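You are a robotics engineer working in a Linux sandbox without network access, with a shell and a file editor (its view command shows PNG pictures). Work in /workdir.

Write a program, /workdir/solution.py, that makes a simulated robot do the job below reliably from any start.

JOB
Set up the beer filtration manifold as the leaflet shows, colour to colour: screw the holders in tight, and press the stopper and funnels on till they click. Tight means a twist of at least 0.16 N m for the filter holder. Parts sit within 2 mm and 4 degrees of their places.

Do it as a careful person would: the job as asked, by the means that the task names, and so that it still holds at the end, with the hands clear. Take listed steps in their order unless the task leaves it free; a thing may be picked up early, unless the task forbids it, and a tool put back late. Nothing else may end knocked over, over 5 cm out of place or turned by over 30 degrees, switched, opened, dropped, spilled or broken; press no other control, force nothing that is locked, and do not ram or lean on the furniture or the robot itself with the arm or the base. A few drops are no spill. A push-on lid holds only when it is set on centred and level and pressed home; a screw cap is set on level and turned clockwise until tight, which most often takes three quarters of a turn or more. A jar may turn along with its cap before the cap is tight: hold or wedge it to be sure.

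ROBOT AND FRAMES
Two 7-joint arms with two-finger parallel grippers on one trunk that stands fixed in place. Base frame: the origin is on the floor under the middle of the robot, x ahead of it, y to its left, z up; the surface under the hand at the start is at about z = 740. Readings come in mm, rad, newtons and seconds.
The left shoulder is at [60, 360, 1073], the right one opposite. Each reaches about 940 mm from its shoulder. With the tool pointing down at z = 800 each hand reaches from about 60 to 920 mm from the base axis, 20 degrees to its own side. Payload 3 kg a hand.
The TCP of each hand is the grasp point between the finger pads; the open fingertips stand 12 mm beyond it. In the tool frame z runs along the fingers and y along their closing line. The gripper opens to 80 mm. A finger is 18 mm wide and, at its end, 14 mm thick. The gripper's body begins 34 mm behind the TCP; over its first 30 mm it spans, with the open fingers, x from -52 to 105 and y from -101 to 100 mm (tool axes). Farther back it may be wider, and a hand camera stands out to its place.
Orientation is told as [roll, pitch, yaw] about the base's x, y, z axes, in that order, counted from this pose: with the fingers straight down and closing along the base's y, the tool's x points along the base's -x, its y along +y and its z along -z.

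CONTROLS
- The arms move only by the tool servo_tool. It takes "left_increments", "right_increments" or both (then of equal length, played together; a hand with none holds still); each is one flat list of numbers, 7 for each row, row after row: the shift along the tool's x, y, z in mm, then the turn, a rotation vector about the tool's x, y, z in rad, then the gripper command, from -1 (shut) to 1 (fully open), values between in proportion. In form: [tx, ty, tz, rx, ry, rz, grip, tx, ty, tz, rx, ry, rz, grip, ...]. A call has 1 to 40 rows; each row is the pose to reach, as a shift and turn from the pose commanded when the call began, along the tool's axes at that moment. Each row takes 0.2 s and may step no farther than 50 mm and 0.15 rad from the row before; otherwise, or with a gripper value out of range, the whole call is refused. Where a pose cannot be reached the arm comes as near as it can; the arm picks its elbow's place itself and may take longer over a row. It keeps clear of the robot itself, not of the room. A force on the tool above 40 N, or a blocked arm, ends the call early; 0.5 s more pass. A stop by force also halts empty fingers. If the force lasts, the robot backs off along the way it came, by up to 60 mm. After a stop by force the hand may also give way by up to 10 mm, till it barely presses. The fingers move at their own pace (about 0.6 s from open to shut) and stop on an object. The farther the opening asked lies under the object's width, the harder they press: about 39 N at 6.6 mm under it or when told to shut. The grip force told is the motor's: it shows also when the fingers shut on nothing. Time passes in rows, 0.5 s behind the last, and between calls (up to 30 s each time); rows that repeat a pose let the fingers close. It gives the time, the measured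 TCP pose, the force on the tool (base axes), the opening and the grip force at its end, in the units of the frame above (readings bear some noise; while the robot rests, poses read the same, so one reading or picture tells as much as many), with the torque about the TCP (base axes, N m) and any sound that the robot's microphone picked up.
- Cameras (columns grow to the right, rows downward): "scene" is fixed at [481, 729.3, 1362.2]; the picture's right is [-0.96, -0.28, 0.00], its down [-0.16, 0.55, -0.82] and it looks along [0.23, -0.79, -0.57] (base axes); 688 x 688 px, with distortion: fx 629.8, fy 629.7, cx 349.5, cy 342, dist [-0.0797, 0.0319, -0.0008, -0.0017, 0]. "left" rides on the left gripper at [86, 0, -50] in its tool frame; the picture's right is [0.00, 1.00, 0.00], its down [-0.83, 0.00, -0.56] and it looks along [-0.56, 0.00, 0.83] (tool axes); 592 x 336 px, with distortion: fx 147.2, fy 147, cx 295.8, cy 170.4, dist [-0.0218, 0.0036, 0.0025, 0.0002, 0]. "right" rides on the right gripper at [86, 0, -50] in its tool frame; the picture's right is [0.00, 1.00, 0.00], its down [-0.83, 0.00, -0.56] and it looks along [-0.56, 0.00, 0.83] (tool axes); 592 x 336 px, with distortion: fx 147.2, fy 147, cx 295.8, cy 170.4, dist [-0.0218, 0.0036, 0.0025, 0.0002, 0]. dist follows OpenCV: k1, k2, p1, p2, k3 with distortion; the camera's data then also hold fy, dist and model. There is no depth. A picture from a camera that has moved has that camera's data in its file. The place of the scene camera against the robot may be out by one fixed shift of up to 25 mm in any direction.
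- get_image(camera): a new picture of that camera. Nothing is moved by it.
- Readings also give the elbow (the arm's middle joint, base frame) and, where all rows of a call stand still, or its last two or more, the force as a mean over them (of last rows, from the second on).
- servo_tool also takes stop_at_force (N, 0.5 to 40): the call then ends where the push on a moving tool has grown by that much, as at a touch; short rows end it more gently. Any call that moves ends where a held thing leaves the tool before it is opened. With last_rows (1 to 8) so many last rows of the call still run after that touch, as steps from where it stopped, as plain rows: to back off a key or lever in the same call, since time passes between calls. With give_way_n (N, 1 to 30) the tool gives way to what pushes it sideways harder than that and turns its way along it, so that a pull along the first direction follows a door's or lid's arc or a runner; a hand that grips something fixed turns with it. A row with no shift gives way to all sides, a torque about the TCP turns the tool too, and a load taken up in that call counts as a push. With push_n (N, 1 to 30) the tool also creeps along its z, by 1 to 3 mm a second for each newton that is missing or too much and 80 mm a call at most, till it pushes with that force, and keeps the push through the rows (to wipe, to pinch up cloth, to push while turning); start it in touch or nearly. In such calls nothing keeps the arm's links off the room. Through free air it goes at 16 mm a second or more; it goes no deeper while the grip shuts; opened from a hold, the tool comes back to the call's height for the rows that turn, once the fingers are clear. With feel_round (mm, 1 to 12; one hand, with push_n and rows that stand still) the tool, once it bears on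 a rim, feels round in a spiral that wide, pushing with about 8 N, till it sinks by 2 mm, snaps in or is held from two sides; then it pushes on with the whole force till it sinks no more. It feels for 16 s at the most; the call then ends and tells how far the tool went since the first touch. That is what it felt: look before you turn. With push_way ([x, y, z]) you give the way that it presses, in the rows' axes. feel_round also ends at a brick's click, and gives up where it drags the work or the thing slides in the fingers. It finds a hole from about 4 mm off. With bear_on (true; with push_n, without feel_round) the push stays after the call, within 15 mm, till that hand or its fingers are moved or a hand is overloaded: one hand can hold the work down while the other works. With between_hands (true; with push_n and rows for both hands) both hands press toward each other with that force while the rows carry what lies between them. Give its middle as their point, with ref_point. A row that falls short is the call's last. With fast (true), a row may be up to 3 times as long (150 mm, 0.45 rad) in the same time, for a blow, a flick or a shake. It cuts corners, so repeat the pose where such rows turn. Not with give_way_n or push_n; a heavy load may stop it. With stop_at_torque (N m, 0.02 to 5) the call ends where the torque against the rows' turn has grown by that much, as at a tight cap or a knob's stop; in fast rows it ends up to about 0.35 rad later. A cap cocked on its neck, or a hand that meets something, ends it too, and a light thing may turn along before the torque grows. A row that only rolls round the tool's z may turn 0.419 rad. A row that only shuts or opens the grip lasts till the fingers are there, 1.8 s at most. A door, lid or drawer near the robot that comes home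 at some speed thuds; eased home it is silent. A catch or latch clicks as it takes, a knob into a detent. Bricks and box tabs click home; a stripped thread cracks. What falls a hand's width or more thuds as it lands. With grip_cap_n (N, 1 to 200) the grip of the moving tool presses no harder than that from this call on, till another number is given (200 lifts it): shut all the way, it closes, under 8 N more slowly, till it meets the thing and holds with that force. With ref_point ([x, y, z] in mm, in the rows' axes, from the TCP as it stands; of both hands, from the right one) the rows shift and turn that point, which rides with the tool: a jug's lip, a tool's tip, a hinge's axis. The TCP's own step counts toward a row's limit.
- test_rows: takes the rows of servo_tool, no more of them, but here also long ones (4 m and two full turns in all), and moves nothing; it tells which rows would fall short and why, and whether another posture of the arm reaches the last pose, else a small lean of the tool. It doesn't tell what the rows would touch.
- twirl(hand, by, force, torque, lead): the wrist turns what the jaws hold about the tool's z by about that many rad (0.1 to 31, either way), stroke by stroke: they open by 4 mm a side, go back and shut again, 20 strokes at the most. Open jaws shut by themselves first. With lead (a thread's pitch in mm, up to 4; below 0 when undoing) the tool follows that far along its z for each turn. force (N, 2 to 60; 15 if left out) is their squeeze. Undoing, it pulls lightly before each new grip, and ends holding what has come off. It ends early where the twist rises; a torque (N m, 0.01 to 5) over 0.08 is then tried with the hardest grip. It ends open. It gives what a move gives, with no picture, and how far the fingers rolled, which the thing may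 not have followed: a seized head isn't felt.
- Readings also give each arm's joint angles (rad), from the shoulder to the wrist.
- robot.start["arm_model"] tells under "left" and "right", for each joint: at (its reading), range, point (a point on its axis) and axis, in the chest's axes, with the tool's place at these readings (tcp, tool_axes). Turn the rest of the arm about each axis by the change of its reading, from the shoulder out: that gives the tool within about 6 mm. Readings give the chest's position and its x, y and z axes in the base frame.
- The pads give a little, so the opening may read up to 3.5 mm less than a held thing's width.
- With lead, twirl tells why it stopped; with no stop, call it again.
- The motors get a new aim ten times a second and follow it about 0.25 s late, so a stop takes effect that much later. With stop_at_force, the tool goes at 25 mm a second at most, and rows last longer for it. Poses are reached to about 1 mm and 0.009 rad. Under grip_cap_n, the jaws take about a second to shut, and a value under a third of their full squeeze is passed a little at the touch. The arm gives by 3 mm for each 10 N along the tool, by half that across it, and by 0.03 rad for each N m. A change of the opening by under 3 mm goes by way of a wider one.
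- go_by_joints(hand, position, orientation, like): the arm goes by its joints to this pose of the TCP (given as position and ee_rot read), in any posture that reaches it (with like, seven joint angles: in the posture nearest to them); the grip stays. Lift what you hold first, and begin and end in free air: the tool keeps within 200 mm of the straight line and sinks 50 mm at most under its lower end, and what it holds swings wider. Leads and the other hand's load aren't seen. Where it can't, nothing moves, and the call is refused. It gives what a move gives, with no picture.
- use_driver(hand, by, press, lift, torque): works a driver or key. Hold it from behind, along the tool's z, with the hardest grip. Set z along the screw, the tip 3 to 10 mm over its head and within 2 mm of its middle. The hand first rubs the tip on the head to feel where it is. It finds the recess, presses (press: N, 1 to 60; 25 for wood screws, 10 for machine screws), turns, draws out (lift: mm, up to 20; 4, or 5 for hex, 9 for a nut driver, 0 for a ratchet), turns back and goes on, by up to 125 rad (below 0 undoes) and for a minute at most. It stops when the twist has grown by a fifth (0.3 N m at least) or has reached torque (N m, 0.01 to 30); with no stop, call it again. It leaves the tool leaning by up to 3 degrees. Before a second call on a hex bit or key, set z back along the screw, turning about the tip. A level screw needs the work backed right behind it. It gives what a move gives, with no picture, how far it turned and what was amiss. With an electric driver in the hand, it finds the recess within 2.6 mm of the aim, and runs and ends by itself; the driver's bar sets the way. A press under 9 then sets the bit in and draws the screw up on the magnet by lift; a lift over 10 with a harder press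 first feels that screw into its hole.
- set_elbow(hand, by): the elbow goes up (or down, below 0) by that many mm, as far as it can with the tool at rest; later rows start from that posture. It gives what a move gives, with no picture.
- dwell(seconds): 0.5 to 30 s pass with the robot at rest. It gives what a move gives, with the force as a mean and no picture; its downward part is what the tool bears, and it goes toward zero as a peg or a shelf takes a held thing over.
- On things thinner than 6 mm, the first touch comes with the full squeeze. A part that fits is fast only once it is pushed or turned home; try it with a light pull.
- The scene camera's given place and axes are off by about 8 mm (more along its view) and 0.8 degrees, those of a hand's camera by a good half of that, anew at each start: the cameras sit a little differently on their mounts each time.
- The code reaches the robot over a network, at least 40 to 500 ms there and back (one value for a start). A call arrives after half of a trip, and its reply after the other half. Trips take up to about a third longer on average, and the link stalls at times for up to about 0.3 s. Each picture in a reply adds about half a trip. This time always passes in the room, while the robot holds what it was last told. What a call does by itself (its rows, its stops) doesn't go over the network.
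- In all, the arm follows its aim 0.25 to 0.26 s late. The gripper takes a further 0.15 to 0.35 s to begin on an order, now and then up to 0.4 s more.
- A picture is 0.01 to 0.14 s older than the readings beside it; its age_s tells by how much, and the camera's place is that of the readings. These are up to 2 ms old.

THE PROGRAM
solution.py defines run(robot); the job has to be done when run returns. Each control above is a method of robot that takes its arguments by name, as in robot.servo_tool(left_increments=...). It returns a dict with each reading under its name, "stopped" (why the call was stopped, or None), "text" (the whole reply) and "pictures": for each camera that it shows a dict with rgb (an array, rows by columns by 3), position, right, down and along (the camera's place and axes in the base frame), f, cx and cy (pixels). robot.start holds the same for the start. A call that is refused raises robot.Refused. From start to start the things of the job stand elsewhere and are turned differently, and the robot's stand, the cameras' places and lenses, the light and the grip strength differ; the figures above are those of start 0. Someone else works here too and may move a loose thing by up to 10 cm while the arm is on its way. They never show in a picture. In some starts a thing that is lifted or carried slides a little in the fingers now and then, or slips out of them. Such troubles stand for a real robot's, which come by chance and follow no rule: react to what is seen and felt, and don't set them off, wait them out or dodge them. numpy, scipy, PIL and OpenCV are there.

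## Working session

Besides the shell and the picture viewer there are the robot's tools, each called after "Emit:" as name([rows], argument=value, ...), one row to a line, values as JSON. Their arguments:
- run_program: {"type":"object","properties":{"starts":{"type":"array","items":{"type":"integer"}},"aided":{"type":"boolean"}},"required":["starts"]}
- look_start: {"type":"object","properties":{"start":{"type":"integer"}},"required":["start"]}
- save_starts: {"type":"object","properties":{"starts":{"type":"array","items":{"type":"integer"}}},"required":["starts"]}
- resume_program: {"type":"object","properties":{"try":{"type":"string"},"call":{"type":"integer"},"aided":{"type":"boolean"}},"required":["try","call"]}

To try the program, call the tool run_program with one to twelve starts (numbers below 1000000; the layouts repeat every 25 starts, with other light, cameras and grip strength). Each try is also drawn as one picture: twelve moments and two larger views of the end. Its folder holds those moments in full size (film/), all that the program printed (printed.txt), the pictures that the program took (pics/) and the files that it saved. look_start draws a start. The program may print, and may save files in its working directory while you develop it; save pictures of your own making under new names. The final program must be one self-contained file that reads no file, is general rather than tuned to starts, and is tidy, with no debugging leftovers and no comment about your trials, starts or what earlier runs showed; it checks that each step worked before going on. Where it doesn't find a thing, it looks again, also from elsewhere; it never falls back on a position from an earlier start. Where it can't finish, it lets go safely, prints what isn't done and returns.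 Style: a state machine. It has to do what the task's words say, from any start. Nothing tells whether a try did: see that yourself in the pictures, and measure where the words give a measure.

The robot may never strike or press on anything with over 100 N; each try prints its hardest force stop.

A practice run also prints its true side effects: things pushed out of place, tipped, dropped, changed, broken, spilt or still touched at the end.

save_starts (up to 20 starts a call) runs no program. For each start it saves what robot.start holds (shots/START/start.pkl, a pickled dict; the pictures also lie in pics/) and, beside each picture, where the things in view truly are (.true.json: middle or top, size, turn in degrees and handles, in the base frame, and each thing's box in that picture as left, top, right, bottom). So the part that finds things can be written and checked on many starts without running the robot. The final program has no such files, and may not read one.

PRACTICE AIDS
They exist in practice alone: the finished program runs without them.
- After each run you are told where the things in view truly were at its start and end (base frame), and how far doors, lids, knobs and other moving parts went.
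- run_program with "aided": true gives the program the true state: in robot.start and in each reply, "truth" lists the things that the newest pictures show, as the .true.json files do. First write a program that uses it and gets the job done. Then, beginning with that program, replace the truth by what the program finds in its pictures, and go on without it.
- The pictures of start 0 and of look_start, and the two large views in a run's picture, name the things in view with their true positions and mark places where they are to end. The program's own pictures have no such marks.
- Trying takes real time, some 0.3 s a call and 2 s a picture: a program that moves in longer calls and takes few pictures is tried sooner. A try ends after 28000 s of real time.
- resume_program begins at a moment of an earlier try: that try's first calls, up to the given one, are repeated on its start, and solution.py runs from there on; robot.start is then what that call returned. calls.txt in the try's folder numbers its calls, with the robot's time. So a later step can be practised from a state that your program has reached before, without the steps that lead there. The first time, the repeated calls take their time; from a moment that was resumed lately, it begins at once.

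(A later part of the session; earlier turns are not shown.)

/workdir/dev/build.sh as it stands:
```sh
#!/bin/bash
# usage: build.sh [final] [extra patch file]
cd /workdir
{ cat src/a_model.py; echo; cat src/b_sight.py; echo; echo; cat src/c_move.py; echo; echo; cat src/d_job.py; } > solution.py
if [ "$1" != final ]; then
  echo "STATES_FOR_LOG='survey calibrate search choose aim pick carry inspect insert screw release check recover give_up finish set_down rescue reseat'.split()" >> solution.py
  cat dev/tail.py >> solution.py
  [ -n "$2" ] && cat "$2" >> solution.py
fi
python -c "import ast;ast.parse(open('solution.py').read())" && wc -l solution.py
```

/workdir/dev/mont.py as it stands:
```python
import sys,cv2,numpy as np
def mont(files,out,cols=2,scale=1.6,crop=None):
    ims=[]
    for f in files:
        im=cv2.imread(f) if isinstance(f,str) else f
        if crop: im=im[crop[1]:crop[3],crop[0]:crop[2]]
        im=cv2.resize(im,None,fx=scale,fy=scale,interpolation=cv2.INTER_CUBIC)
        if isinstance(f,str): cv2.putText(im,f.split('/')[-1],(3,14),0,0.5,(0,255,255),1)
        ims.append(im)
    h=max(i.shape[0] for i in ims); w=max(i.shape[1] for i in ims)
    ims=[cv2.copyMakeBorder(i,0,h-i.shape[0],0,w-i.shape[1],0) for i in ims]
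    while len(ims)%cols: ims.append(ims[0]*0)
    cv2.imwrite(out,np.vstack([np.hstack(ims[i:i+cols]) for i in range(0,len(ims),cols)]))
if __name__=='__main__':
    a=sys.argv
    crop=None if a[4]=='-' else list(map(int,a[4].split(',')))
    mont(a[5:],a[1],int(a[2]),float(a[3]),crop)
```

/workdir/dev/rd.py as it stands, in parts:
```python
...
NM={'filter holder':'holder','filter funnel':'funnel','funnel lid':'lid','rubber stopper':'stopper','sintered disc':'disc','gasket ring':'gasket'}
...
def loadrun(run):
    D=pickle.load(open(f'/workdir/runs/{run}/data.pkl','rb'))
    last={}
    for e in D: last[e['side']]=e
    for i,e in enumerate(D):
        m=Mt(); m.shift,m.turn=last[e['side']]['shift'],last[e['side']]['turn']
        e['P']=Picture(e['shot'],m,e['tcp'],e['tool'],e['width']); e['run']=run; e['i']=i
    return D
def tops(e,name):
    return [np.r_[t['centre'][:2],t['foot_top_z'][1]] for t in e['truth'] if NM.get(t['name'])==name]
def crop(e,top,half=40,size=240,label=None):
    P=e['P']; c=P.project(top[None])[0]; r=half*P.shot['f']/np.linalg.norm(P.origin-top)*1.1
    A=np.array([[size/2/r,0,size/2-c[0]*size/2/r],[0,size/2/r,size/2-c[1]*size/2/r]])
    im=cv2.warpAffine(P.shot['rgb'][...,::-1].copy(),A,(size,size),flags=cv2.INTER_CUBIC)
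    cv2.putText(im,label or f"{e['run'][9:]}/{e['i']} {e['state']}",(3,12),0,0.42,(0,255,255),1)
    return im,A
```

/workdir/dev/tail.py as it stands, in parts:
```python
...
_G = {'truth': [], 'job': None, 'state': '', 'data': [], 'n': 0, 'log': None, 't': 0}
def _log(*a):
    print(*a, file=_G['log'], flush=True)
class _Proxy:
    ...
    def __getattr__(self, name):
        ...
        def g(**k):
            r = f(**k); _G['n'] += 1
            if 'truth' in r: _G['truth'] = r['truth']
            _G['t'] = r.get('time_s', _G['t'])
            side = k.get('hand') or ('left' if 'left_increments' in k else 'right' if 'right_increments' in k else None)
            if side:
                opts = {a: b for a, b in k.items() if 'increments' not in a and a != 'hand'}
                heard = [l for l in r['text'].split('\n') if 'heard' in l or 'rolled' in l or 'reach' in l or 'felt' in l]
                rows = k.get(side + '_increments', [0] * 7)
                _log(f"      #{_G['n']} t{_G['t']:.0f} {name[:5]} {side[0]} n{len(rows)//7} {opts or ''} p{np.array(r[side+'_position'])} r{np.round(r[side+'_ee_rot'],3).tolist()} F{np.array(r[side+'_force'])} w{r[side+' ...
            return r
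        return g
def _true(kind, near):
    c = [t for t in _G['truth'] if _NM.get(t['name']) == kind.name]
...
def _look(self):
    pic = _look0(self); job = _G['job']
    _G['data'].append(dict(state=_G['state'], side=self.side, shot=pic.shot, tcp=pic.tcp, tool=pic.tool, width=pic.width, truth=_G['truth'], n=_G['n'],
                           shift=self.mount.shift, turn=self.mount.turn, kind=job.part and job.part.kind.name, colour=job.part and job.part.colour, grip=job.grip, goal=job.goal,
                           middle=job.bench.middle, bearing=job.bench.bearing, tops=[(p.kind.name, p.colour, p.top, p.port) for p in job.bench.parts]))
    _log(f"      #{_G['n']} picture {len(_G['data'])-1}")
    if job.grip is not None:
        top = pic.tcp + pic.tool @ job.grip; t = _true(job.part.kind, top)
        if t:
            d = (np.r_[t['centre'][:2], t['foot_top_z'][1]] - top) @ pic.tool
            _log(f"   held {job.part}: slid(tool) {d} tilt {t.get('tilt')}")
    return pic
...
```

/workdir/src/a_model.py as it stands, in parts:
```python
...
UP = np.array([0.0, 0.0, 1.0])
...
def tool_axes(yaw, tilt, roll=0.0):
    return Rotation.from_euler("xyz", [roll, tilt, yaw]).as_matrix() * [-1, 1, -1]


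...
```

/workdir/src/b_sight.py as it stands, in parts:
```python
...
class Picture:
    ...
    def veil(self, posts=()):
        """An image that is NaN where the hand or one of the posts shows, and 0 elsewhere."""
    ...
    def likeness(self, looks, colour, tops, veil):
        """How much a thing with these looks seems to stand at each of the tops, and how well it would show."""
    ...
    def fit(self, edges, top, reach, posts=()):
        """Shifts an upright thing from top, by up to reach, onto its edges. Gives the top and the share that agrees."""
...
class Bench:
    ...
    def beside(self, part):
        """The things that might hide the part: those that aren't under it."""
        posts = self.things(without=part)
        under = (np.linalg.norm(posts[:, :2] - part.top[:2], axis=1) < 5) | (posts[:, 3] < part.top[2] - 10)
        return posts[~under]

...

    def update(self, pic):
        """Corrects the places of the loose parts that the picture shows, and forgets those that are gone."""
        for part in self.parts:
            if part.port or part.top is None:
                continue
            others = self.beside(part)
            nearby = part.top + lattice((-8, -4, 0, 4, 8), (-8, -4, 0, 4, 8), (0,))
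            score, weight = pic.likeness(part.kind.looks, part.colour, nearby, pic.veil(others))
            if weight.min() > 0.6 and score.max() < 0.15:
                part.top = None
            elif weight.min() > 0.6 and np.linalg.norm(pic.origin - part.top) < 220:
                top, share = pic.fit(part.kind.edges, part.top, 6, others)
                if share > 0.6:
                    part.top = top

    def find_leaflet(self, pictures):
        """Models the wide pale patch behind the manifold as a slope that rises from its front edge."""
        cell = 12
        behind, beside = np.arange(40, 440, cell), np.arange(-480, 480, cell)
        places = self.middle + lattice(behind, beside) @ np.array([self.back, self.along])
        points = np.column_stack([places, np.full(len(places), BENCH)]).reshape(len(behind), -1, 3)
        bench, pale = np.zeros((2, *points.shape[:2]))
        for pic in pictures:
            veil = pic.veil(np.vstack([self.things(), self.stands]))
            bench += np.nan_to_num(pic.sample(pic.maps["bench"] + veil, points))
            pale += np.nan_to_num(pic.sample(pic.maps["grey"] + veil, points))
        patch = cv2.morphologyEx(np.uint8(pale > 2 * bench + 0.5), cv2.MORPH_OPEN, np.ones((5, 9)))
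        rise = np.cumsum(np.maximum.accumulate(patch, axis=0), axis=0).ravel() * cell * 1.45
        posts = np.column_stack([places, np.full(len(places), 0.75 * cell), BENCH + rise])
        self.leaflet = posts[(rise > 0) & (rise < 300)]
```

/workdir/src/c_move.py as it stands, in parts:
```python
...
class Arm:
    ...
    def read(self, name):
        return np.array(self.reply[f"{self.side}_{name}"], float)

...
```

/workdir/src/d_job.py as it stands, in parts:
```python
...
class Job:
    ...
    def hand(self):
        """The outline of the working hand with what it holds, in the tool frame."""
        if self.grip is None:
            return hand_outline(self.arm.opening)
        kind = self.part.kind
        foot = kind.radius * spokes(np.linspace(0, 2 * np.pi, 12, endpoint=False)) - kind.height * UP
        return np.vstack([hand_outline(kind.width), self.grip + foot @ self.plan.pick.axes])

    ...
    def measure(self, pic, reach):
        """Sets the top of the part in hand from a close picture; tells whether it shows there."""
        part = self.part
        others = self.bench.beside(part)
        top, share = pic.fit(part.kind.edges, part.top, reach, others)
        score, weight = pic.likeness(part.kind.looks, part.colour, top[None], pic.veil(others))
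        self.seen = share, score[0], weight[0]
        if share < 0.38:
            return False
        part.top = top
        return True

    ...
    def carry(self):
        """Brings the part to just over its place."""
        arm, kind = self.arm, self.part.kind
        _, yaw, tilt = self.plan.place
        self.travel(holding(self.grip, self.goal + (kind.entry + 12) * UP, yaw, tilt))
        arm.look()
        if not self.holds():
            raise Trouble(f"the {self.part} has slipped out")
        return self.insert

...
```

View /workdir/dev/a.png

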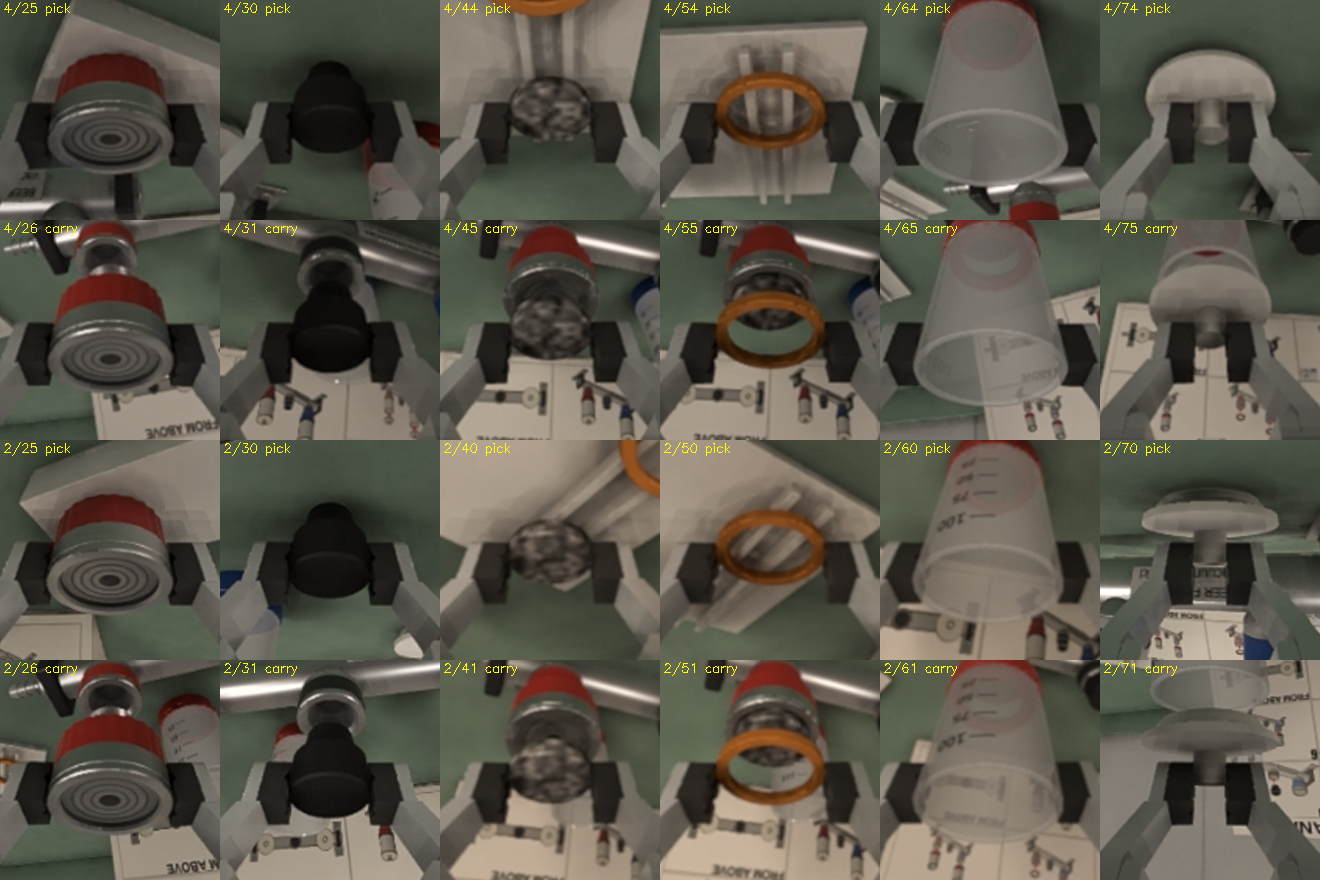

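```bash
cd /workdir && python - <<'EOF'
p='src/b_sight.py'; s=open(p).read()
old=s[s.index("    def update(self, pic):"):s.index("    def find_leaflet")]
new='''    def update(self, pic):
        """Corrects the places of the loose parts that the picture shows closely, and forgets those that are gone."""
        for part in self.parts:
            if part.port or part.top is None or np.linalg.norm(pic.origin - part.top) > 220:
                continue
            others = self.beside(part)
            top, share = pic.fit(part.kind.edges, part.top, 6, others)
            (score,), (weight,) = pic.likeness(part.kind.looks, part.colour, top[None], pic.veil(others))
            if weight > 0.6 and share > 0.6:
                part.top = top
            elif weight > 0.6 and share < 0.2 and score < 0.1:
                part.top = None

'''
s=s.replace(old,new); open(p,'w').write(s)
p='src/d_job.py'; s=open(p).read()
s=s.replace("if share < 0.38:","if share < 0.27:")
s=s.replace("- kind.height * UP\n        return np.vstack","- (kind.height + 8) * UP\n        return np.vstack")
s=s.replace("(kind.entry + 12) * UP","(kind.entry + 16) * UP")
open(p,'w').write(s)
p='dev/tail.py'; s=open(p).read()
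s=s.replace('''            return r
        return g
def _true''','''                job = _G['job']
                if job.grip is not None and _G['truth']:
                    R = tool_axes(*np.array(r[side + '_ee_rot'])[::-1]); top = np.array(r[side + '_position']) + R @ job.grip; t = _true(job.part.kind, top)
                    if t:
                        d = (np.r_[t['centre'][:2], t['foot_top_z'][1]] - top) @ R
                        if np.linalg.norm(d) > 2.5 or t['tilt'] > 3: _log(f"   SLID {job.part} {d} tilt {t['tilt']} tooltilt {r[side + '_ee_rot'][1]:.2f}")
            return r
        return g
def _true''')
open(p,'w').write(s)
EOF
dev/build.sh dev
```

```text
1077 solution.py
```

Emit:
run_program(starts=[10,11,12,13,14,15,16,18,19,20,21,22], aided=true)

```text
start 10: the program ran to its end; ended at 378 s after 147 calls; force stops 0; side effects: none; picture: runs/014_start10/film.png
truly, at the start (base frame, mm): sintered disc middle [716.0, -218.0, 757.0], turned -86.0 degrees; gasket ring middle [646.0, -224.0, 755.0], turned -86.0 degrees; funnel lid middle [525.0, -234.0, 752.0], turned 76.0 degrees; sintered disc middle [722.0, -302.0, 757.0], turned -86.0 degrees; gasket ring middle [653.0, -307.0, 755.0], turned -86.0 degrees; funnel lid middle [767.0, -120.0, 752.0], turned -158.0 degrees; filter holder middle [723.0, 384.0, 769.0], turned -123.0 degrees; filter funnel middle [522.0, 314.0, 779.0], turned -162.0 degrees; filter holder middle [674.0, 308.0, 769.0], turned -123.0 degrees; filter funnel middle [719.0, 79.0, 779.0], turned -83.0 degrees; rubber stopper middle [791.0, -30.0, 755.0], turned -112.0 degrees; socket block middle [698.0, 346.0, 752.0], turned -123.0 degrees; drying board middle [684.0, -263.0, 746.0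], turned -86.0 degrees
truly, at the end (base frame, mm): sintered disc middle [716.0, -218.0, 757.0], turned -86.0 degrees; gasket ring middle [646.0, -224.0, 755.0], turned -86.0 degrees; funnel lid middle [525.0, -234.0, 752.0], turned 76.0 degrees; sintered disc middle [722.0, -302.0, 757.0], turned -86.0 degrees; gasket ring middle [653.0, -307.0, 755.0], turned -86.0 degrees; funnel lid middle [767.0, -120.0, 752.0], turned -158.0 degrees; filter holder middle [660.0, 135.0, 817.0], turned -172.0 degrees; filter funnel middle [522.0, 314.0, 779.0], turned -162.0 degrees; filter holder middle [660.0, -55.0, 817.0], turned -117.0 degrees; filter funnel middle [716.0, -19.0, 779.0], turned -88.0 degrees; rubber stopper middle [791.0, -30.0, 755.0], turned -112.0 degrees; drying board middle [684.0, -263.0, 746.0], turned -86.0 degrees; hose plug middle [456.0, -658.0, 748.0], turned 0.0 degrees; hose plug middle [516.0, -698.0, 748.0], turned 0.0 degrees; manifold leaflet middle [957.0, 131.0, 873.0], turned -87.0 degrees
there is no way to bring the stopper to the black port
Not done: stopper at the black port, disc at the blue port, disc at the red port, gasket at the blue port, gasket at the red port, funnel at the blue port, funnel at the red port, lid at the blue port, lid at the red port

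start 11: the program ran to its end; ended at 785 s after 429 calls; force stops 0; side effects: none; picture: runs/014_start11/film.png
truly, at the start (base frame, mm): sintered disc middle [740.0, -259.0, 757.0], turned -75.0 degrees; gasket ring middle [672.0, -277.0, 755.0], turned -75.0 degrees; funnel lid middle [613.0, -115.0, 752.0], turned 44.0 degrees; sintered disc middle [761.0, -340.0, 757.0], turned -75.0 degrees; gasket ring middle [693.0, -358.0, 755.0], turned -75.0 degrees; funnel lid middle [524.0, -411.0, 752.0], turned -148.0 degrees; filter holder middle [677.0, 317.0, 769.0], turned -60.0 degrees; filter funnel middle [740.0, -90.0, 779.0], turned 30.0 degrees; filter holder middle [721.0, 239.0, 769.0], turned -60.0 degrees; filter funnel middle [465.0, 339.0, 779.0], turned 83.0 degrees; rubber stopper middle [542.0, -301.0, 755.0], turned -97.0 degrees; socket block middle [699.0, 278.0, 752.0], turned -60.0 degrees; drying board middle [717.0, -308.0, 746.0], turned -75.0 degrees; air filter middle [515.0, 545.0, 769.0], turned -90.0 degrees; stirrer motor middle [630.0, 570.0, 778.0], turned -90.0 degrees
truly, at the end (base frame, mm): sintered disc middle [659.0, -155.0, 841.0], turned -74.0 degrees; gasket ring middle [704.0, -228.0, 748.0], turned -153.0 degrees; funnel lid middle [613.0, -115.0, 752.0], turned 44.0 degrees; sintered disc middle [660.0, 35.0, 841.0], turned -62.0 degrees; gasket ring middle [660.0, 35.0, 843.0], turned -61.0 degrees; funnel lid middle [524.0, -411.0, 752.0], turned -148.0 degrees; filter funnel middle [740.0, -90.0, 779.0], turned 30.0 degrees; filter holder middle [660.0, -155.0, 817.0], turned -72.0 degrees; filter funnel middle [465.0, 339.0, 779.0], turned 83.0 degrees; rubber stopper middle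 [660.0, -60.0, 813.0], turned -86.0 degrees; drying board middle [717.0, -308.0, 746.0], turned -75.0 degrees; air filter middle [515.0, 545.0, 769.0], turned -90.0 degrees; manifold leaflet middle [966.0, -93.0, 873.0], turned -91.0 degrees; air filter middle [515.0, 600.0, 769.0], turned -90.0 degrees; stirrer motor middle [630.0, 570.0, 778.0], turned -90.0 degrees; spacer sleeve middle [515.0, 645.0, 762.0], turned -90.0 degrees
carry: the right arm was stopped: stopped in row 8 (right hand): the held thing left the tool; the commanded pose is now the measured one
pick: the gasket has moved
pick: the fingers missed the gasket
pick: the fingers missed the gasket
pick: the fingers missed the gasket
pick: the fingers missed the gasket
pick: the fingers missed the gasket
pick: the fingers missed the gasket
pick: the fingers missed the gasket
Not done: gasket at the red port, funnel at the blue port, funnel at the red port, lid at the blue port, lid at the red port

start 12: the program ran to its end; ended at 693 s after 358 calls; force stops 0; side effects: none; picture: runs/014_start12/film.png
truly, at the start (base frame, mm): sintered disc middle [609.0, -219.0, 757.0], turned -85.0 degrees; gasket ring middle [540.0, -224.0, 755.0], turned -85.0 degrees; funnel lid middle [372.0, -358.0, 752.0], turned 153.0 degrees; sintered disc middle [616.0, -302.0, 757.0], turned -85.0 degrees; gasket ring middle [547.0, -308.0, 755.0], turned -85.0 degrees; funnel lid middle [496.0, 83.0, 752.0], turned 126.0 degrees; filter holder middle [669.0, 403.0, 769.0], turned -98.0 degrees; filter funnel middle [561.0, 273.0, 779.0], turned 69.0 degrees; filter holder middle [657.0, 314.0, 769.0], turned -98.0 degrees; filter funnel middle [429.0, 254.0, 779.0], turned -90.0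 degrees; rubber stopper middle [394.0, 38.0, 755.0], turned 114.0 degrees; drying board middle [578.0, -263.0, 746.0], turned -85.0 degrees; socket block middle [663.0, 358.0, 752.0], turned -98.0 degrees; manifold leaflet middle [809.0, -87.0, 873.0], turned -79.0 degrees
truly, at the end (base frame, mm): sintered disc middle [609.0, -219.0, 757.0], turned -85.0 degrees; gasket ring middle [540.0, -224.0, 755.0], turned -85.0 degrees; funnel lid middle [372.0, -358.0, 752.0], turned 153.0 degrees; sintered disc middle [613.0, -272.0, 750.0], turned -98.0 degrees; gasket ring middle [547.0, -308.0, 755.0], turned -85.0 degrees; funnel lid middle [496.0, 83.0, 752.0], turned 126.0 degrees; filter holder middle [560.0, 135.0, 817.0], turned -109.0 degrees; filter funnel middle [561.0, 273.0, 779.0], turned 69.0 degrees; filter holder middle [560.0, -55.0, 817.0], turned -106.0 degrees; filter funnel middle [429.0, 254.0, 779.0], turned -90.0 degrees; rubber stopper middle [560.0, 40.0, 813.0], turned 125.0 degrees; drying board middle [578.0, -263.0, 746.0], turned -85.0 degrees; manifold leaflet middle [809.0, -87.0, 873.0], turned -79.0 degrees; air filter middle [415.0, 645.0, 769.0], turned -90.0 degrees; stirrer motor middle [530.0, 670.0, 778.0], turned -90.0 degrees; socket block middle [663.0, 358.0, 752.0], turned -98.0 degrees
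carry: the right arm was stopped: stopped in row 8 (right hand): the held thing left the tool; the commanded pose is now the measured one
pick: the fingers missed the disc
pick: the fingers missed the disc
pick: the fingers missed the disc
pick: the fingers missed the disc
pick: the fingers missed the disc
pick: the fingers missed the disc
pick: the fingers missed the disc
pick: the fingers missed the disc
Not done: disc at the blue port, disc at the red port, gasket at the blue port, gasket at the red port, funnel at the blue port, funnel at the red port, lid at the blue port, lid at the red port

start 13: the program ran to its end; ended at 415 s after 176 calls; force stops 0; side effects: none; picture: runs/014_start13/film.png
truly, at the start (base frame, mm): sintered disc middle [590.0, -310.0, 757.0], turned -109.0 degrees; gasket ring middle [523.0, -288.0, 755.0], turned -109.0 degrees; funnel lid middle [738.0, -88.0, 752.0], turned -124.0 degrees; sintered disc middle [563.0, -390.0, 757.0], turned -109.0 degrees; gasket ring middle [497.0, -367.0, 755.0], turned -109.0 degrees; funnel lid middle [574.0, -557.0, 752.0], turned 27.0 degrees; filter holder middle [640.0, 248.0, 769.0], turned -104.0 degrees; filter funnel middle [724.0, 48.0, 780.0], turned 76.0 degrees; filter holder middle [618.0, 160.0, 769.0], turned -104.0 degrees; filter funnel middle [610.0, -57.0, 779.0], turned -62.0 degrees; rubber stopper middle [604.0, -162.0, 755.0], turned -50.0 degrees; drying board middle [543.0, -339.0, 746.0], turned -109.0 degrees; socket block middle [629.0, 204.0, 752.0], turned -104.0 degrees; air filter middle [515.0, 495.0, 769.0], turned -90.0 degrees; stirrer motor middle [630.0, 520.0, 778.0], turned -90.0 degrees; manifold leaflet middle [943.0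, -149.0, 873.0], turned -87.0 degrees
truly, at the end (base frame, mm): sintered disc middle [590.0, -310.0, 757.0], turned -109.0 degrees; gasket ring middle [523.0, -288.0, 755.0], turned -109.0 degrees; funnel lid middle [738.0, -88.0, 752.0], turned -124.0 degrees; sintered disc middle [563.0, -390.0, 757.0], turned -109.0 degrees; gasket ring middle [497.0, -367.0, 755.0], turned -109.0 degrees; funnel lid middle [574.0, -557.0, 752.0], turned 27.0 degrees; filter holder middle [660.0, -15.0, 817.0], turned -95.0 degrees; filter funnel middle [724.0, 48.0, 780.0], turned 76.0 degrees; filter holder middle [660.0, -205.0, 817.0], turned -121.0 degrees; filter funnel middle [610.0, -57.0, 779.0], turned -62.0 degrees; rubber stopper middle [604.0, -162.0, 755.0], turned -50.0 degrees; drying board middle [543.0, -339.0, 746.0], turned -109.0 degrees; stirrer motor middle [630.0, 520.0, 778.0], turned -90.0 degrees; port stopper middle [630.0, 620.0, 772.0], turned -90.0 degrees; sparger tube middle [735.0, 545.0, 829.0], turned -90.0 degrees; manifold leaflet middle [943.0, -149.0, 873.0], turned -87.0 degrees
pick: the stopper has moved
pick: the stopper has moved
there is no way to bring the stopper to the black port
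Not done: stopper at the black port, disc at the blue port, disc at the red port, gasket at the blue port, gasket at the red port, funnel at the blue port, funnel at the red port, lid at the blue port, lid at the red port

start 14: the program ran to its end; ended at 852 s after 474 calls; force stops 0; side effects: none; picture: runs/014_start14/film.png
truly, at the start (base frame, mm): sintered disc middle [588.0, -236.0, 757.0], turned -75.0 degrees; gasket ring middle [520.0, -254.0, 755.0], turned -75.0 degrees; funnel lid middle [417.0, -183.0, 752.0], turned 61.0 degrees; sintered disc middle [610.0, -317.0, 757.0], turned -75.0 degrees; gasket ring middle [542.0, -335.0, 755.0], turned -75.0 degrees; funnel lid middle [488.0, -17.0, 752.0], turned 2.0 degrees; filter holder middle [705.0, 350.0, 769.0], turned -82.0 degrees; filter funnel middle [421.0, 316.0, 779.0], turned -164.0 degrees; filter holder middle [717.0, 261.0, 769.0], turned -82.0 degrees; filter funnel middle [544.0, 258.0, 779.0], turned -168.0 degrees; rubber stopper middle [611.0, 357.0, 755.0], turned -175.0 degrees; manifold leaflet middle [839.0, -85.0, 873.0], turned -98.0 degrees; drying board middle [565.0, -285.0, 746.0], turned -75.0 degrees; socket block middle [711.0, 306.0, 752.0], turned -82.0 degrees
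truly, at the end (base frame, mm): sintered disc middle [610.0, -105.0, 841.0], turned -82.0 degrees; funnel lid middle [611.0, 86.0, 917.0], turned 61.0 degrees; funnel lid middle [610.0, -104.0, 917.0], turned -3.0 degrees; filter holder middle [610.0, 85.0, 817.0], turned -95.0 degrees; filter funnel middle [610.0, 85.0, 872.0], turned -175.0 degrees; filter holder middle [610.0, -105.0, 817.0], turned -86.0 degrees; filter funnel middle [610.0, -105.0, 872.0], turned 174.0 degrees; rubber stopper middle [610.0, -10.0, 813.0], turned 170.0 degrees; air filter middle [465.0, 595.0, 769.0], turned -90.0 degrees; air filter middle [465.0, 650.0, 769.0], turned -90.0 degrees; drying board middle [565.0, -285.0, 746.0], turned -75.0 degrees; hose plug middle [406.0, -708.0, 748.0], turned 0.0 degrees; peg board middle [465.0, 720.0, 749.0], turned -90.0 degrees; socket block middle [711.0, 306.0, 752.0], turned -82.0 degrees; hose plug middle [466.0, -748.0, 748.0], turned 0.0 degrees
The manifold is set up.

start 15: the program ran to its end; ended at 807 s after 442 calls; force stops 0; side effects: none; picture: runs/014_start15/film.png
truly, at the start (base frame, mm): sintered disc middle [628.0, -222.0, 757.0], turned -109.0 degrees; gasket ring middle [562.0, -199.0, 755.0], turned -109.0 degrees; funnel lid middle [556.0, -65.0, 752.0], turned 167.0 degrees; sintered disc middle [601.0, -302.0, 757.0], turned -109.0 degrees; gasket ring middle [535.0, -279.0, 755.0], turned -109.0 degrees; funnel lid middle [523.0, 105.0, 752.0], turned 176.0 degrees; filter holder middle [748.0, 428.0, 769.0], turned -68.0 degrees; filter funnel middle [424.0, 126.0, 779.0], turned -19.0 degrees; filter holder middle [781.0, 344.0, 769.0], turned -68.0 degrees; filter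 funnel middle [747.0, 158.0, 779.0], turned -75.0 degrees; rubber stopper middle [783.0, -43.0, 755.0], turned -72.0 degrees; drying board middle [581.0, -251.0, 746.0], turned -109.0 degrees
truly, at the end (base frame, mm): funnel lid middle [660.0, -4.0, 917.0], turned 167.0 degrees; funnel lid middle [660.0, 185.0, 917.0], turned 180.0 degrees; filter holder middle [660.0, 185.0, 817.0], turned -74.0 degrees; filter funnel middle [660.0, 185.0, 872.0], turned -12.0 degrees; filter holder middle [660.0, -5.0, 817.0], turned -76.0 degrees; filter funnel middle [660.0, -5.0, 872.0], turned -108.0 degrees; rubber stopper middle [660.0, 90.0, 813.0], turned -68.0 degrees; hose plug middle [456.0, -608.0, 748.0], turned 0.0 degrees; hose plug middle [516.0, -648.0, 748.0], turned 0.0 degrees; drying board middle [581.0, -251.0, 746.0], turned -109.0 degrees; air filter middle [515.0, 695.0, 769.0], turned -90.0 degrees; air filter middle [515.0, 750.0, 769.0], turned -90.0 degrees; stirrer motor middle [630.0, 720.0, 778.0], turned -90.0 degrees; socket block middle [764.0, 386.0, 752.0], turned -68.0 degrees; spacer sleeve middle [515.0, 795.0, 762.0], turned -90.0 degrees
The manifold is set up.

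start 16: the program ran to its end; ended at 876 s after 505 calls; force stops 0; side effects: none; picture: runs/014_start16/film.png
truly, at the start (base frame, mm): sintered disc middle [643.0, -236.0, 757.0], turned -79.0 degrees; gasket ring middle [574.0, -250.0, 755.0], turned -79.0 degrees; funnel lid middle [386.0, 92.0, 752.0], turned 66.0 degrees; sintered disc middle [659.0, -319.0, 757.0], turned -79.0 degrees; gasket ring middle [590.0, -333.0, 755.0], turned -79.0 degrees; funnel lid middle [501.0, 105.0, 752.0], turned -137.0 degrees; filter holder middle [642.0, 332.0, 769.0], turned -77.0 degrees; filter funnel middle [360.0, 328.0, 779.0], turned 162.0 degrees; filter holder middle [661.0, 244.0, 769.0], turned -77.0 degrees; filter funnel middle [660.0, 62.0, 779.0], turned -169.0 degrees; rubber stopper middle [671.0, -55.0, 755.0], turned 102.0 degrees; drying board middle [617.0, -285.0, 746.0], turned -79.0 degrees; socket block middle [651.0, 288.0, 752.0], turned -77.0 degrees; manifold leaflet middle [840.0, 12.0, 873.0], turned -87.0 degrees
truly, at the end (base frame, mm): funnel lid middle [559.0, 135.0, 917.0], turned 71.0 degrees; funnel lid middle [561.0, -56.0, 917.0], turned -138.0 degrees; filter holder middle [560.0, 135.0, 817.0], turned -86.0 degrees; filter funnel middle [560.0, 135.0, 872.0], turned 150.0 degrees; filter holder middle [560.0, -55.0, 817.0], turned 27.0 degrees; filter funnel middle [560.0, -55.0, 872.0], turned 177.0 degrees; rubber stopper middle [560.0, 40.0, 813.0], turned 87.0 degrees; air filter middle [415.0, 645.0, 769.0], turned -90.0 degrees; stirrer motor middle [530.0, 670.0, 778.0], turned -90.0 degrees; hose plug middle [356.0, -658.0, 748.0], turned 0.0 degrees; drying board middle [617.0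, -285.0, 746.0], turned -79.0 degrees; air filter middle [415.0, 700.0, 769.0], turned -90.0 degrees; socket block middle [651.0, 288.0, 752.0], turned -77.0 degrees; sparger tube middle [635.0, 695.0, 829.0], turned -90.0 degrees; hose plug middle [416.0, -698.0, 748.0], turned 0.0 degrees; port stopper middle [530.0, 770.0, 772.0], turned -90.0 degrees
carry: the left arm was stopped: stopped in row 8 (left hand): the held thing left the tool; the commanded pose is now the measured one
The manifold is set up.

start 18: the program ran to its end; ended at 808 s after 412 calls; force stops 0; side effects: none; picture: runs/014_start18/film.png
truly, at the start (base frame, mm): sintered disc middle [597.0, -309.0, 757.0], turned -115.0 degrees; gasket ring middle [534.0, -280.0, 755.0], turned -115.0 degrees; funnel lid middle [473.0, -20.0, 752.0], turned -179.0 degrees; sintered disc middle [562.0, -385.0, 757.0], turned -115.0 degrees; gasket ring middle [498.0, -356.0, 755.0], turned -115.0 degrees; funnel lid middle [434.0, -109.0, 752.0], turned -151.0 degrees; filter holder middle [638.0, 374.0, 769.0], turned -77.0 degrees; filter funnel middle [406.0, 229.0, 779.0], turned 20.0 degrees; filter holder middle [659.0, 286.0, 769.0], turned -77.0 degrees; filter funnel middle [705.0, 143.0, 779.0], turned -45.0 degrees; rubber stopper middle [529.0, 178.0, 755.0], turned -16.0 degrees; drying board middle [548.0, -332.0, 746.0], turned -115.0 degrees; socket block middle [648.0, 330.0, 752.0], turned -77.0 degrees
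truly, at the end (base frame, mm): sintered disc middle [610.0, -105.0, 841.0], turned -105.0 degrees; funnel lid middle [610.0, -105.0, 917.0], turned 175.0 degrees; funnel lid middle [610.0, 85.0, 917.0], turned -146.0 degrees; filter holder middle [610.0, 85.0, 817.0], turned -92.0 degrees; filter funnel middle [610.0, 85.0, 872.0], turned 15.0 degrees; filter holder middle [610.0, -105.0, 817.0], turned -85.0 degrees; filter funnel middle [610.0, -105.0, 872.0], turned -58.0 degrees; rubber stopper middle [610.0, -10.0, 813.0], turned -29.0 degrees; air filter middle [465.0, 595.0, 769.0], turned -90.0 degrees; drying board middle [548.0, -332.0, 746.0], turned -115.0 degrees; stirrer motor middle [580.0, 620.0, 778.0], turned -90.0 degrees; socket block middle [648.0, 330.0, 752.0], turned -77.0 degrees; hose plug middle [406.0, -708.0, 748.0], turned 0.0 degrees; peg board middle [465.0, 720.0, 749.0], turned -90.0 degrees; hose plug middle [466.0, -748.0, 748.0], turned 0.0 degrees; probe rack middle [685.0, 720.0, 801.0], turned -90.0 degrees
The manifold is set up.

start 19: the program ran to its end; ended at 820 s after 476 calls; force stops 0; side effects: none; picture: runs/014_start19/film.png
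truly, at the start (base frame, mm): sintered disc middle [551.0, -199.0, 757.0], turned -82.0 degrees; gasket ring middle [482.0, -208.0, 755.0], turned -82.0 degrees; funnel lid middle [424.0, 4.0, 752.0], turned 141.0 degrees; sintered disc middle [562.0, -282.0, 757.0], turned -82.0 degrees; gasket ring middle [493.0, -291.0, 755.0], turned -82.0 degrees; funnel lid middle [676.0, 52.0, 752.0], turned 99.0 degrees; filter holder middle [612.0, 428.0, 769.0], turned -98.0 degrees; filter funnel middle [568.0, 55.0, 779.0], turned -111.0 degrees; filter holder middle [599.0, 339.0, 769.0], turned -98.0 degrees; filter funnel middle [413.0, 291.0, 779.0], turned -149.0 degrees; rubber stopper middle [486.0, 487.0, 755.0], turned -88.0 degrees; drying board middle [522.0, -245.0, 746.0], turned -82.0 degrees; socket block middle [605.0, 384.0, 752.0], turned -98.0 degrees; manifold leaflet middle [877.0, 24.0, 873.0], turned -86.0 degrees; air filter middle [465.0, 695.0, 769.0], turned -90.0 degrees
truly, at the end (base frame, mm): funnel lid middle [609.0, 185.0, 917.0], turned 158.0 degrees; funnel lid middle [609.0, -5.0, 917.0], turned 84.0 degrees; filter holder middle [610.0, 185.0, 817.0], turned -112.0 degrees; filter funnel middle [610.0, 185.0, 872.0], turned -24.0 degrees; filter holder middle [610.0, -5.0, 817.0], turned -105.0 degrees; filter funnel middle [610.0, -5.0, 872.0], turned -162.0 degrees; rubber stopper middle [610.0, 90.0, 813.0], turned -85.0 degrees; hose plug middle [406.0, -608.0, 748.0], turned 0.0 degrees; socket block middle [605.0, 384.0, 752.0], turned -98.0 degrees; drying board middle [522.0, -245.0, 746.0], turned -82.0 degrees; hose plug middle [466.0, -648.0, 748.0], turned 0.0 degrees; air filter middle [465.0, 695.0, 769.0],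 turned -90.0 degrees; stirrer motor middle [580.0, 720.0, 778.0], turned -90.0 degrees; air filter middle [465.0, 750.0, 769.0], turned -90.0 degrees; sparger tube middle [685.0, 745.0, 829.0], turned -90.0 degrees; spacer sleeve middle [465.0, 795.0, 762.0], turned -90.0 degrees
The manifold is set up.

start 20: the program ran to its end; ended at 926 s after 483 calls; force stops 0; side effects: none; picture: runs/014_start20/film.png
truly, at the start (base frame, mm): sintered disc middle [690.0, -193.0, 757.0], turned -56.0 degrees; gasket ring middle [633.0, -232.0, 755.0], turned -56.0 degrees; funnel lid middle [498.0, -75.0, 752.0], turned -5.0 degrees; sintered disc middle [738.0, -262.0, 757.0], turned -56.0 degrees; gasket ring middle [680.0, -301.0, 755.0], turned -56.0 degrees; funnel lid middle [421.0, -318.0, 752.0], turned 32.0 degrees; filter holder middle [560.0, 318.0, 769.0], turned -97.0 degrees; filter funnel middle [427.0, 319.0, 779.0], turned -40.0 degrees; filter holder middle [548.0, 229.0, 769.0], turned -97.0 degrees; filter funnel middle [667.0, -30.0, 779.0], turned 6.0 degrees; rubber stopper middle [666.0, 262.0, 755.0], turned 132.0 degrees; socket block middle [554.0, 274.0, 752.0], turned -97.0 degrees; drying board middle [685.0, -247.0, 746.0], turned -56.0 degrees
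truly, at the end (base frame, mm): sintered disc middle [610.0, -105.0, 841.0], turned -46.0 degrees; funnel lid middle [610.0, -104.0, 917.0], turned -4.0 degrees; funnel lid middle [610.0, 85.0, 917.0], turned 46.0 degrees; filter holder middle [610.0, 85.0, 817.0], turned -103.0 degrees; filter funnel middle [610.0, 85.0, 872.0], turned -51.0 degrees; filter holder middle [610.0, -105.0, 817.0], turned -105.0 degrees; filter funnel middle [610.0, -105.0, 872.0], turned -10.0 degrees; rubber stopper middle [610.0, -10.0, 813.0], turned 126.0 degrees; air filter middle [465.0, 595.0, 769.0], turned -90.0 degrees; air filter middle [465.0, 650.0, 769.0], turned -90.0 degrees; socket block middle [554.0, 274.0, 752.0], turned -97.0 degrees; stirrer motor middle [580.0, 620.0, 778.0], turned -90.0 degrees; sparger tube middle [685.0, 645.0, 829.0], turned -90.0 degrees; hose plug middle [406.0, -708.0, 748.0], turned 0.0 degrees; peg board middle [465.0, 720.0, 749.0], turned -90.0 degrees; port stopper middle [580.0, 720.0, 772.0], turned -90.0 degrees
The manifold is set up.

start 21: the program ran to its end; ended at 849 s after 487 calls; force stops 0; side effects: none; picture: runs/014_start21/film.png
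truly, at the start (base frame, mm): sintered disc middle [730.0, -257.0, 757.0], turned -112.0 degrees; gasket ring middle [665.0, -231.0, 755.0], turned -112.0 degrees; funnel lid middle [719.0, -50.0, 752.0], turned 39.0 degrees; sintered disc middle [698.0, -335.0, 757.0], turned -112.0 degrees; gasket ring middle [633.0, -309.0, 755.0], turned -112.0 degrees; funnel lid middle [487.0, -86.0, 752.0], turned 155.0 degrees; filter holder middle [573.0, 300.0, 769.0], turned -118.0 degrees; filter funnel middle [720.0, 325.0, 779.0], turned 94.0 degrees; filter holder middle [531.0, 220.0, 769.0], turned -118.0 degrees; filter funnel middle [469.0, 26.0, 779.0], turned 125.0 degrees; rubber stopper middle [716.0, 98.0, 755.0], turned -52.0 degrees; socket block middle [552.0, 260.0, 752.0], turned -118.0 degrees; drying board middle [681.0, -283.0, 746.0], turned -112.0 degrees; air filter middle [465.0, 595.0, 769.0], turned -90.0 degrees
truly, at the end (base frame, mm): sintered disc middle [610.0, -105.0, 841.0], turned -105.0 degrees; funnel lid middle [611.0, -105.0, 917.0], turned -99.0 degrees; funnel lid middle [609.0, 85.0, 917.0], turned 161.0 degrees; filter holder middle [610.0, 85.0, 817.0], turned -123.0 degrees; filter funnel middle [610.0, 85.0, 872.0], turned 79.0 degrees; filter holder middle [610.0, -105.0, 817.0], turned -122.0 degrees; filter funnel middle [610.0, -105.0, 872.0], turned 124.0 degrees; rubber stopper middle [610.0, -10.0, 813.0], turned -46.0 degrees; air filter middle [465.0, 595.0, 769.0], turned -90.0 degrees; air filter middle [465.0, 650.0, 769.0], turned -90.0 degrees; socket block middle [552.0, 260.0, 752.0], turned -118.0 degrees; stirrer motor middle [580.0, 620.0, 778.0], turned -90.0 degrees; spacer sleeve middle [465.0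, 695.0, 762.0], turned -90.0 degrees; sparger tube middle [685.0, 645.0, 829.0], turned -90.0 degrees; hose plug middle [406.0, -708.0, 748.0], turned 0.0 degrees; peg board middle [465.0, 720.0, 749.0], turned -90.0 degrees
carry: the left arm was stopped: stopped in row 12 (left hand): the held thing left the tool; the commanded pose is now the measured one
The manifold is set up.

start 22: the program ran to its end; ended at 908 s after 434 calls; force stops 0; side effects: none; picture: runs/014_start22/film.png
truly, at the start (base frame, mm): sintered disc middle [597.0, -219.0, 757.0], turned -100.0 degrees; gasket ring middle [528.0, -207.0, 755.0], turned -100.0 degrees; funnel lid middle [463.0, 183.0, 752.0], turned -161.0 degrees; sintered disc middle [582.0, -302.0, 757.0], turned -100.0 degrees; gasket ring middle [513.0, -289.0, 755.0], turned -100.0 degrees; funnel lid middle [631.0, 3.0, 752.0], turned -62.0 degrees; filter holder middle [537.0, 460.0, 769.0], turned -56.0 degrees; filter funnel middle [417.0, 381.0, 779.0], turned 120.0 degrees; filter holder middle [587.0, 386.0, 769.0], turned -56.0 degrees; filter funnel middle [447.0, 44.0, 779.0], turned -156.0 degrees; rubber stopper middle [672.0, 141.0, 755.0], turned -12.0 degrees; drying board middle [555.0, -254.0, 746.0], turned -100.0 degrees; socket block middle [562.0, 423.0, 752.0], turned -56.0 degrees; manifold leaflet middle [840.0, -27.0, 873.0], turned -82.0 degrees
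truly, at the end (base frame, mm): funnel lid middle [560.0, 184.0, 917.0], turned -156.0 degrees; funnel lid middle [560.0, -6.0, 917.0], turned -39.0 degrees; filter holder middle [560.0, 185.0, 817.0], turned -60.0 degrees; filter funnel middle [560.0, 185.0, 872.0], turned 106.0 degrees; filter holder middle [560.0, -5.0, 817.0], turned -72.0 degrees; filter funnel middle [560.0, -5.0, 872.0], turned -153.0 degrees; rubber stopper middle [560.0, 90.0, 813.0], turned -30.0 degrees; socket block middle [562.0, 423.0, 752.0], turned -56.0 degrees; hose plug middle [356.0, -608.0, 748.0], turned 0.0 degrees; hose plug middle [416.0, -648.0, 748.0], turned 0.0 degrees; drying board middle [555.0, -254.0, 746.0], turned -100.0 degrees
The manifold is set up.
```

```bash
cd /workdir; for s in 10 11 12 13 14 15 16 18 19 20 21 22; do echo "== $s"; grep -E 'SLID' runs/014_start$s/log.txt | awk '{k=$2 $3; if(k!=p || c<3) print; c=(k==p)?c+1:1; p=k}' | cut -c1-100 | head -12; grep -E 'held .*slid' runs/014_start$s/log.txt | python3 -c "
import sys,re
for l in sys.stdin:
    v=[float(x) for m in re.findall(r'\[(.*?)\]',l) for x in m.split()]
    t=[int(x) for x in re.findall(r'tilt (\d+)',l)]
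    if max(map(abs,v))>2.2 or max(t)>3: print('   ',l.strip())
"; grep -B1 'Trouble.*held thing left' runs/014_start$s/log.txt | grep '^      #' | cut -c1-130; done
```

```text
== 10
== 11
   SLID gasket [-41.7 -36.2 120. ] tilt 166 tooltilt 0.00
== 12
   SLID disc [  7.5 -87.8 116.2] tilt 0 tooltilt -0.00
== 13
== 14
   SLID gasket [-0.1 -0.4 -3.4] tilt 4 tooltilt 0.00
   SLID gasket [-0.6 -0.1 -3.3] tilt 4 tooltilt 0.00
   SLID gasket [ 0.2 -0.1 -2.7] tilt 4 tooltilt -0.00
   SLID gasket [-0.1  0.1 -2.8] tilt 4 tooltilt -0.00
   SLID gasket [-0.6  0.3 -2.8] tilt 4 tooltilt -0.00
   SLID gasket [-0.3  0.3 -3.2] tilt 4 tooltilt -0.00
   SLID gasket [ 0.2 -0.3 -3.2] tilt 4 tooltilt -0.00
    held gasket: slid(tool) [ 0.3 -0.1 -3. ] tilt 3
    held gasket: slid(tool) [ 0.   0.2 -2.7] tilt 4
== 15
== 16
   SLID blue holder [-0.2  2.5 59. ] tilt 0 tooltilt 0.00
   SLID gasket [ 0.5 -0.1  3.1] tilt 0 tooltilt 0.01
   SLID blue funnel [0.1 0.4 2.6] tilt 0 tooltilt 0.01
   SLID blue funnel [-0.3  0.2  2.6] tilt 0 tooltilt -0.00
   SLID blue funnel [-0.6  0.2  3.2] tilt 0 tooltilt -0.00
== 18
   SLID gasket [ 0.7 -0.3 -2.9] tilt 3 tooltilt 0.00
   SLID gasket [ 0.7 -0.5 -3.1] tilt 4 tooltilt 0.00
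   SLID gasket [ 0.1 -0.  -2.8] tilt 3 tooltilt -0.01
    held gasket: slid(tool) [ 0.3 -0.8 -2.9] tilt 3
== 19
== 20
   SLID gasket [-0.3 -0.8 -1.1] tilt 5 tooltilt -0.00
== 21
   SLID red holder [ -0.6   1.3 116.3] tilt 0 tooltilt 0.00
   SLID gasket [0.4 0.  0.6] tilt 5 tooltilt -0.01
== 22
   SLID gasket [-0.2  0.  -3.1] tilt 5 tooltilt -0.01
   SLID gasket [-0.2  0.  -3.1] tilt 5 tooltilt -0.01
```

```bash
cd /workdir/dev && cat > v5.py <<'EOF'
from rd import *
ims=[]
for s,k,ref in ((12,'disc',(613,-272,753)),(11,'gasket',(704,-228,750))):
    D=loadrun(f'014_start{s}'); ref=np.array(ref,float)
    es=[e for e in D if any(np.linalg.norm((t-ref)[:2])<3 for t in tops(e,k))]
    print([ (t['centre'],t['tilt'],t['foot_top_z'],t['size']) for t in es[0]['truth'] if NM.get(t['name'])==k or 'board' in t['name']],[e['state'] for e in es][:12])
    for e in es[:8]: ims.append(crop(e,ref,65,330)[0])
mont(ims,'a.png',4,1)
EOF
python v5.py; grep -v '^      #' ../runs/014_start13/log.txt | tail -22 | cut -c1-170
```

```text
[([609.0, -219.0, 757.0], 0, [753.0, 760.0], [35.0, 35.0, 8.0]), ([613.0, -272.0, 750.0], 0, [746.0, 753.0], [35.0, 35.0, 8.0]), ([578.0, -263.0, 746.0], 0, [740.0, 753.0], [160.0, 140.0, 13.0])] ['recover', 'search', 'search', 'aim', 'pick', 'recover', 'aim', 'pick', 'recover', 'aim', 'pick', 'recover']
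[([703.0, -229.0, 749.0], 164, [739.0, 758.0], [45.0, 45.0, 5.0]), ([660.0, 35.0, 843.0], 0, [840.0, 845.0], [45.0, 45.0, 5.0]), ([717.0, -308.0, 746.0], 0, [740.0, 753.0], [160.0, 140.0, 13.0])] ['recover', 'search', 'search', 'aim', 'pick', 'recover', 'aim', 'pick', 'recover', 'aim', 'pick', 'recover']
   measure stopper True moved [0.6 0.  0. ] seen [0.78, 0.84, 1.0] true-d [-0.6 -0.1] top-d 0.0 tilt 0
   plan stopper right c18.6 pick [ 605.2 -161.7  772.4] y0.35 t-0.35 place y0.23
[pick] t359 #143 stopper black right
   measure stopper False moved [0. 0. 0.] seen [0.06, 1.0, 0.07] true-d [-0.6 -0.1] top-d 0.0 tilt 0
   !! Trouble the stopper has moved
[recover] t367 #148 stopper black right
[choose] t372 #152 stopper black right
   plan stopper left c24.0 pick [ 605.2 -161.7  772.4] y0.36 t-0.35 place y-0.34
[aim] t372 #152 stopper black right
   measure stopper True moved [-0.9 -0.4  0. ] seen [0.63, 1.0, 0.86] true-d [0.2 0.3] top-d 0.0 tilt 0
   plan stopper left c21.0 pick [ 604.3 -162.1  772.4] y0.35 t-0.35 place y-0.34
[pick] t384 #159 stopper black left
   measure stopper False moved [0. 0. 0.] seen [0.2, 0.93, 0.17] true-d [0.2 0.3] top-d 0.0 tilt 0
   !! Trouble the stopper has moved
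[recover] t392 #164 stopper black left
[choose] t397 #168 stopper black left
   plan stopper right c36.2 pick [ 604.3 -162.1  772.4] y3.55 t0.35 place y0.07
[aim] t397 #168 stopper black left
   measure stopper True moved [0.9 0.7 0. ] seen [0.95, 0.97, 1.0] true-d [-0.7 -0.4] top-d 0.0 tilt 0
[choose] t415 #176 stopper black right
   !! Stuck there is no way to bring the stopper to the black port
[give_up] t415 #176 stopper black right
```

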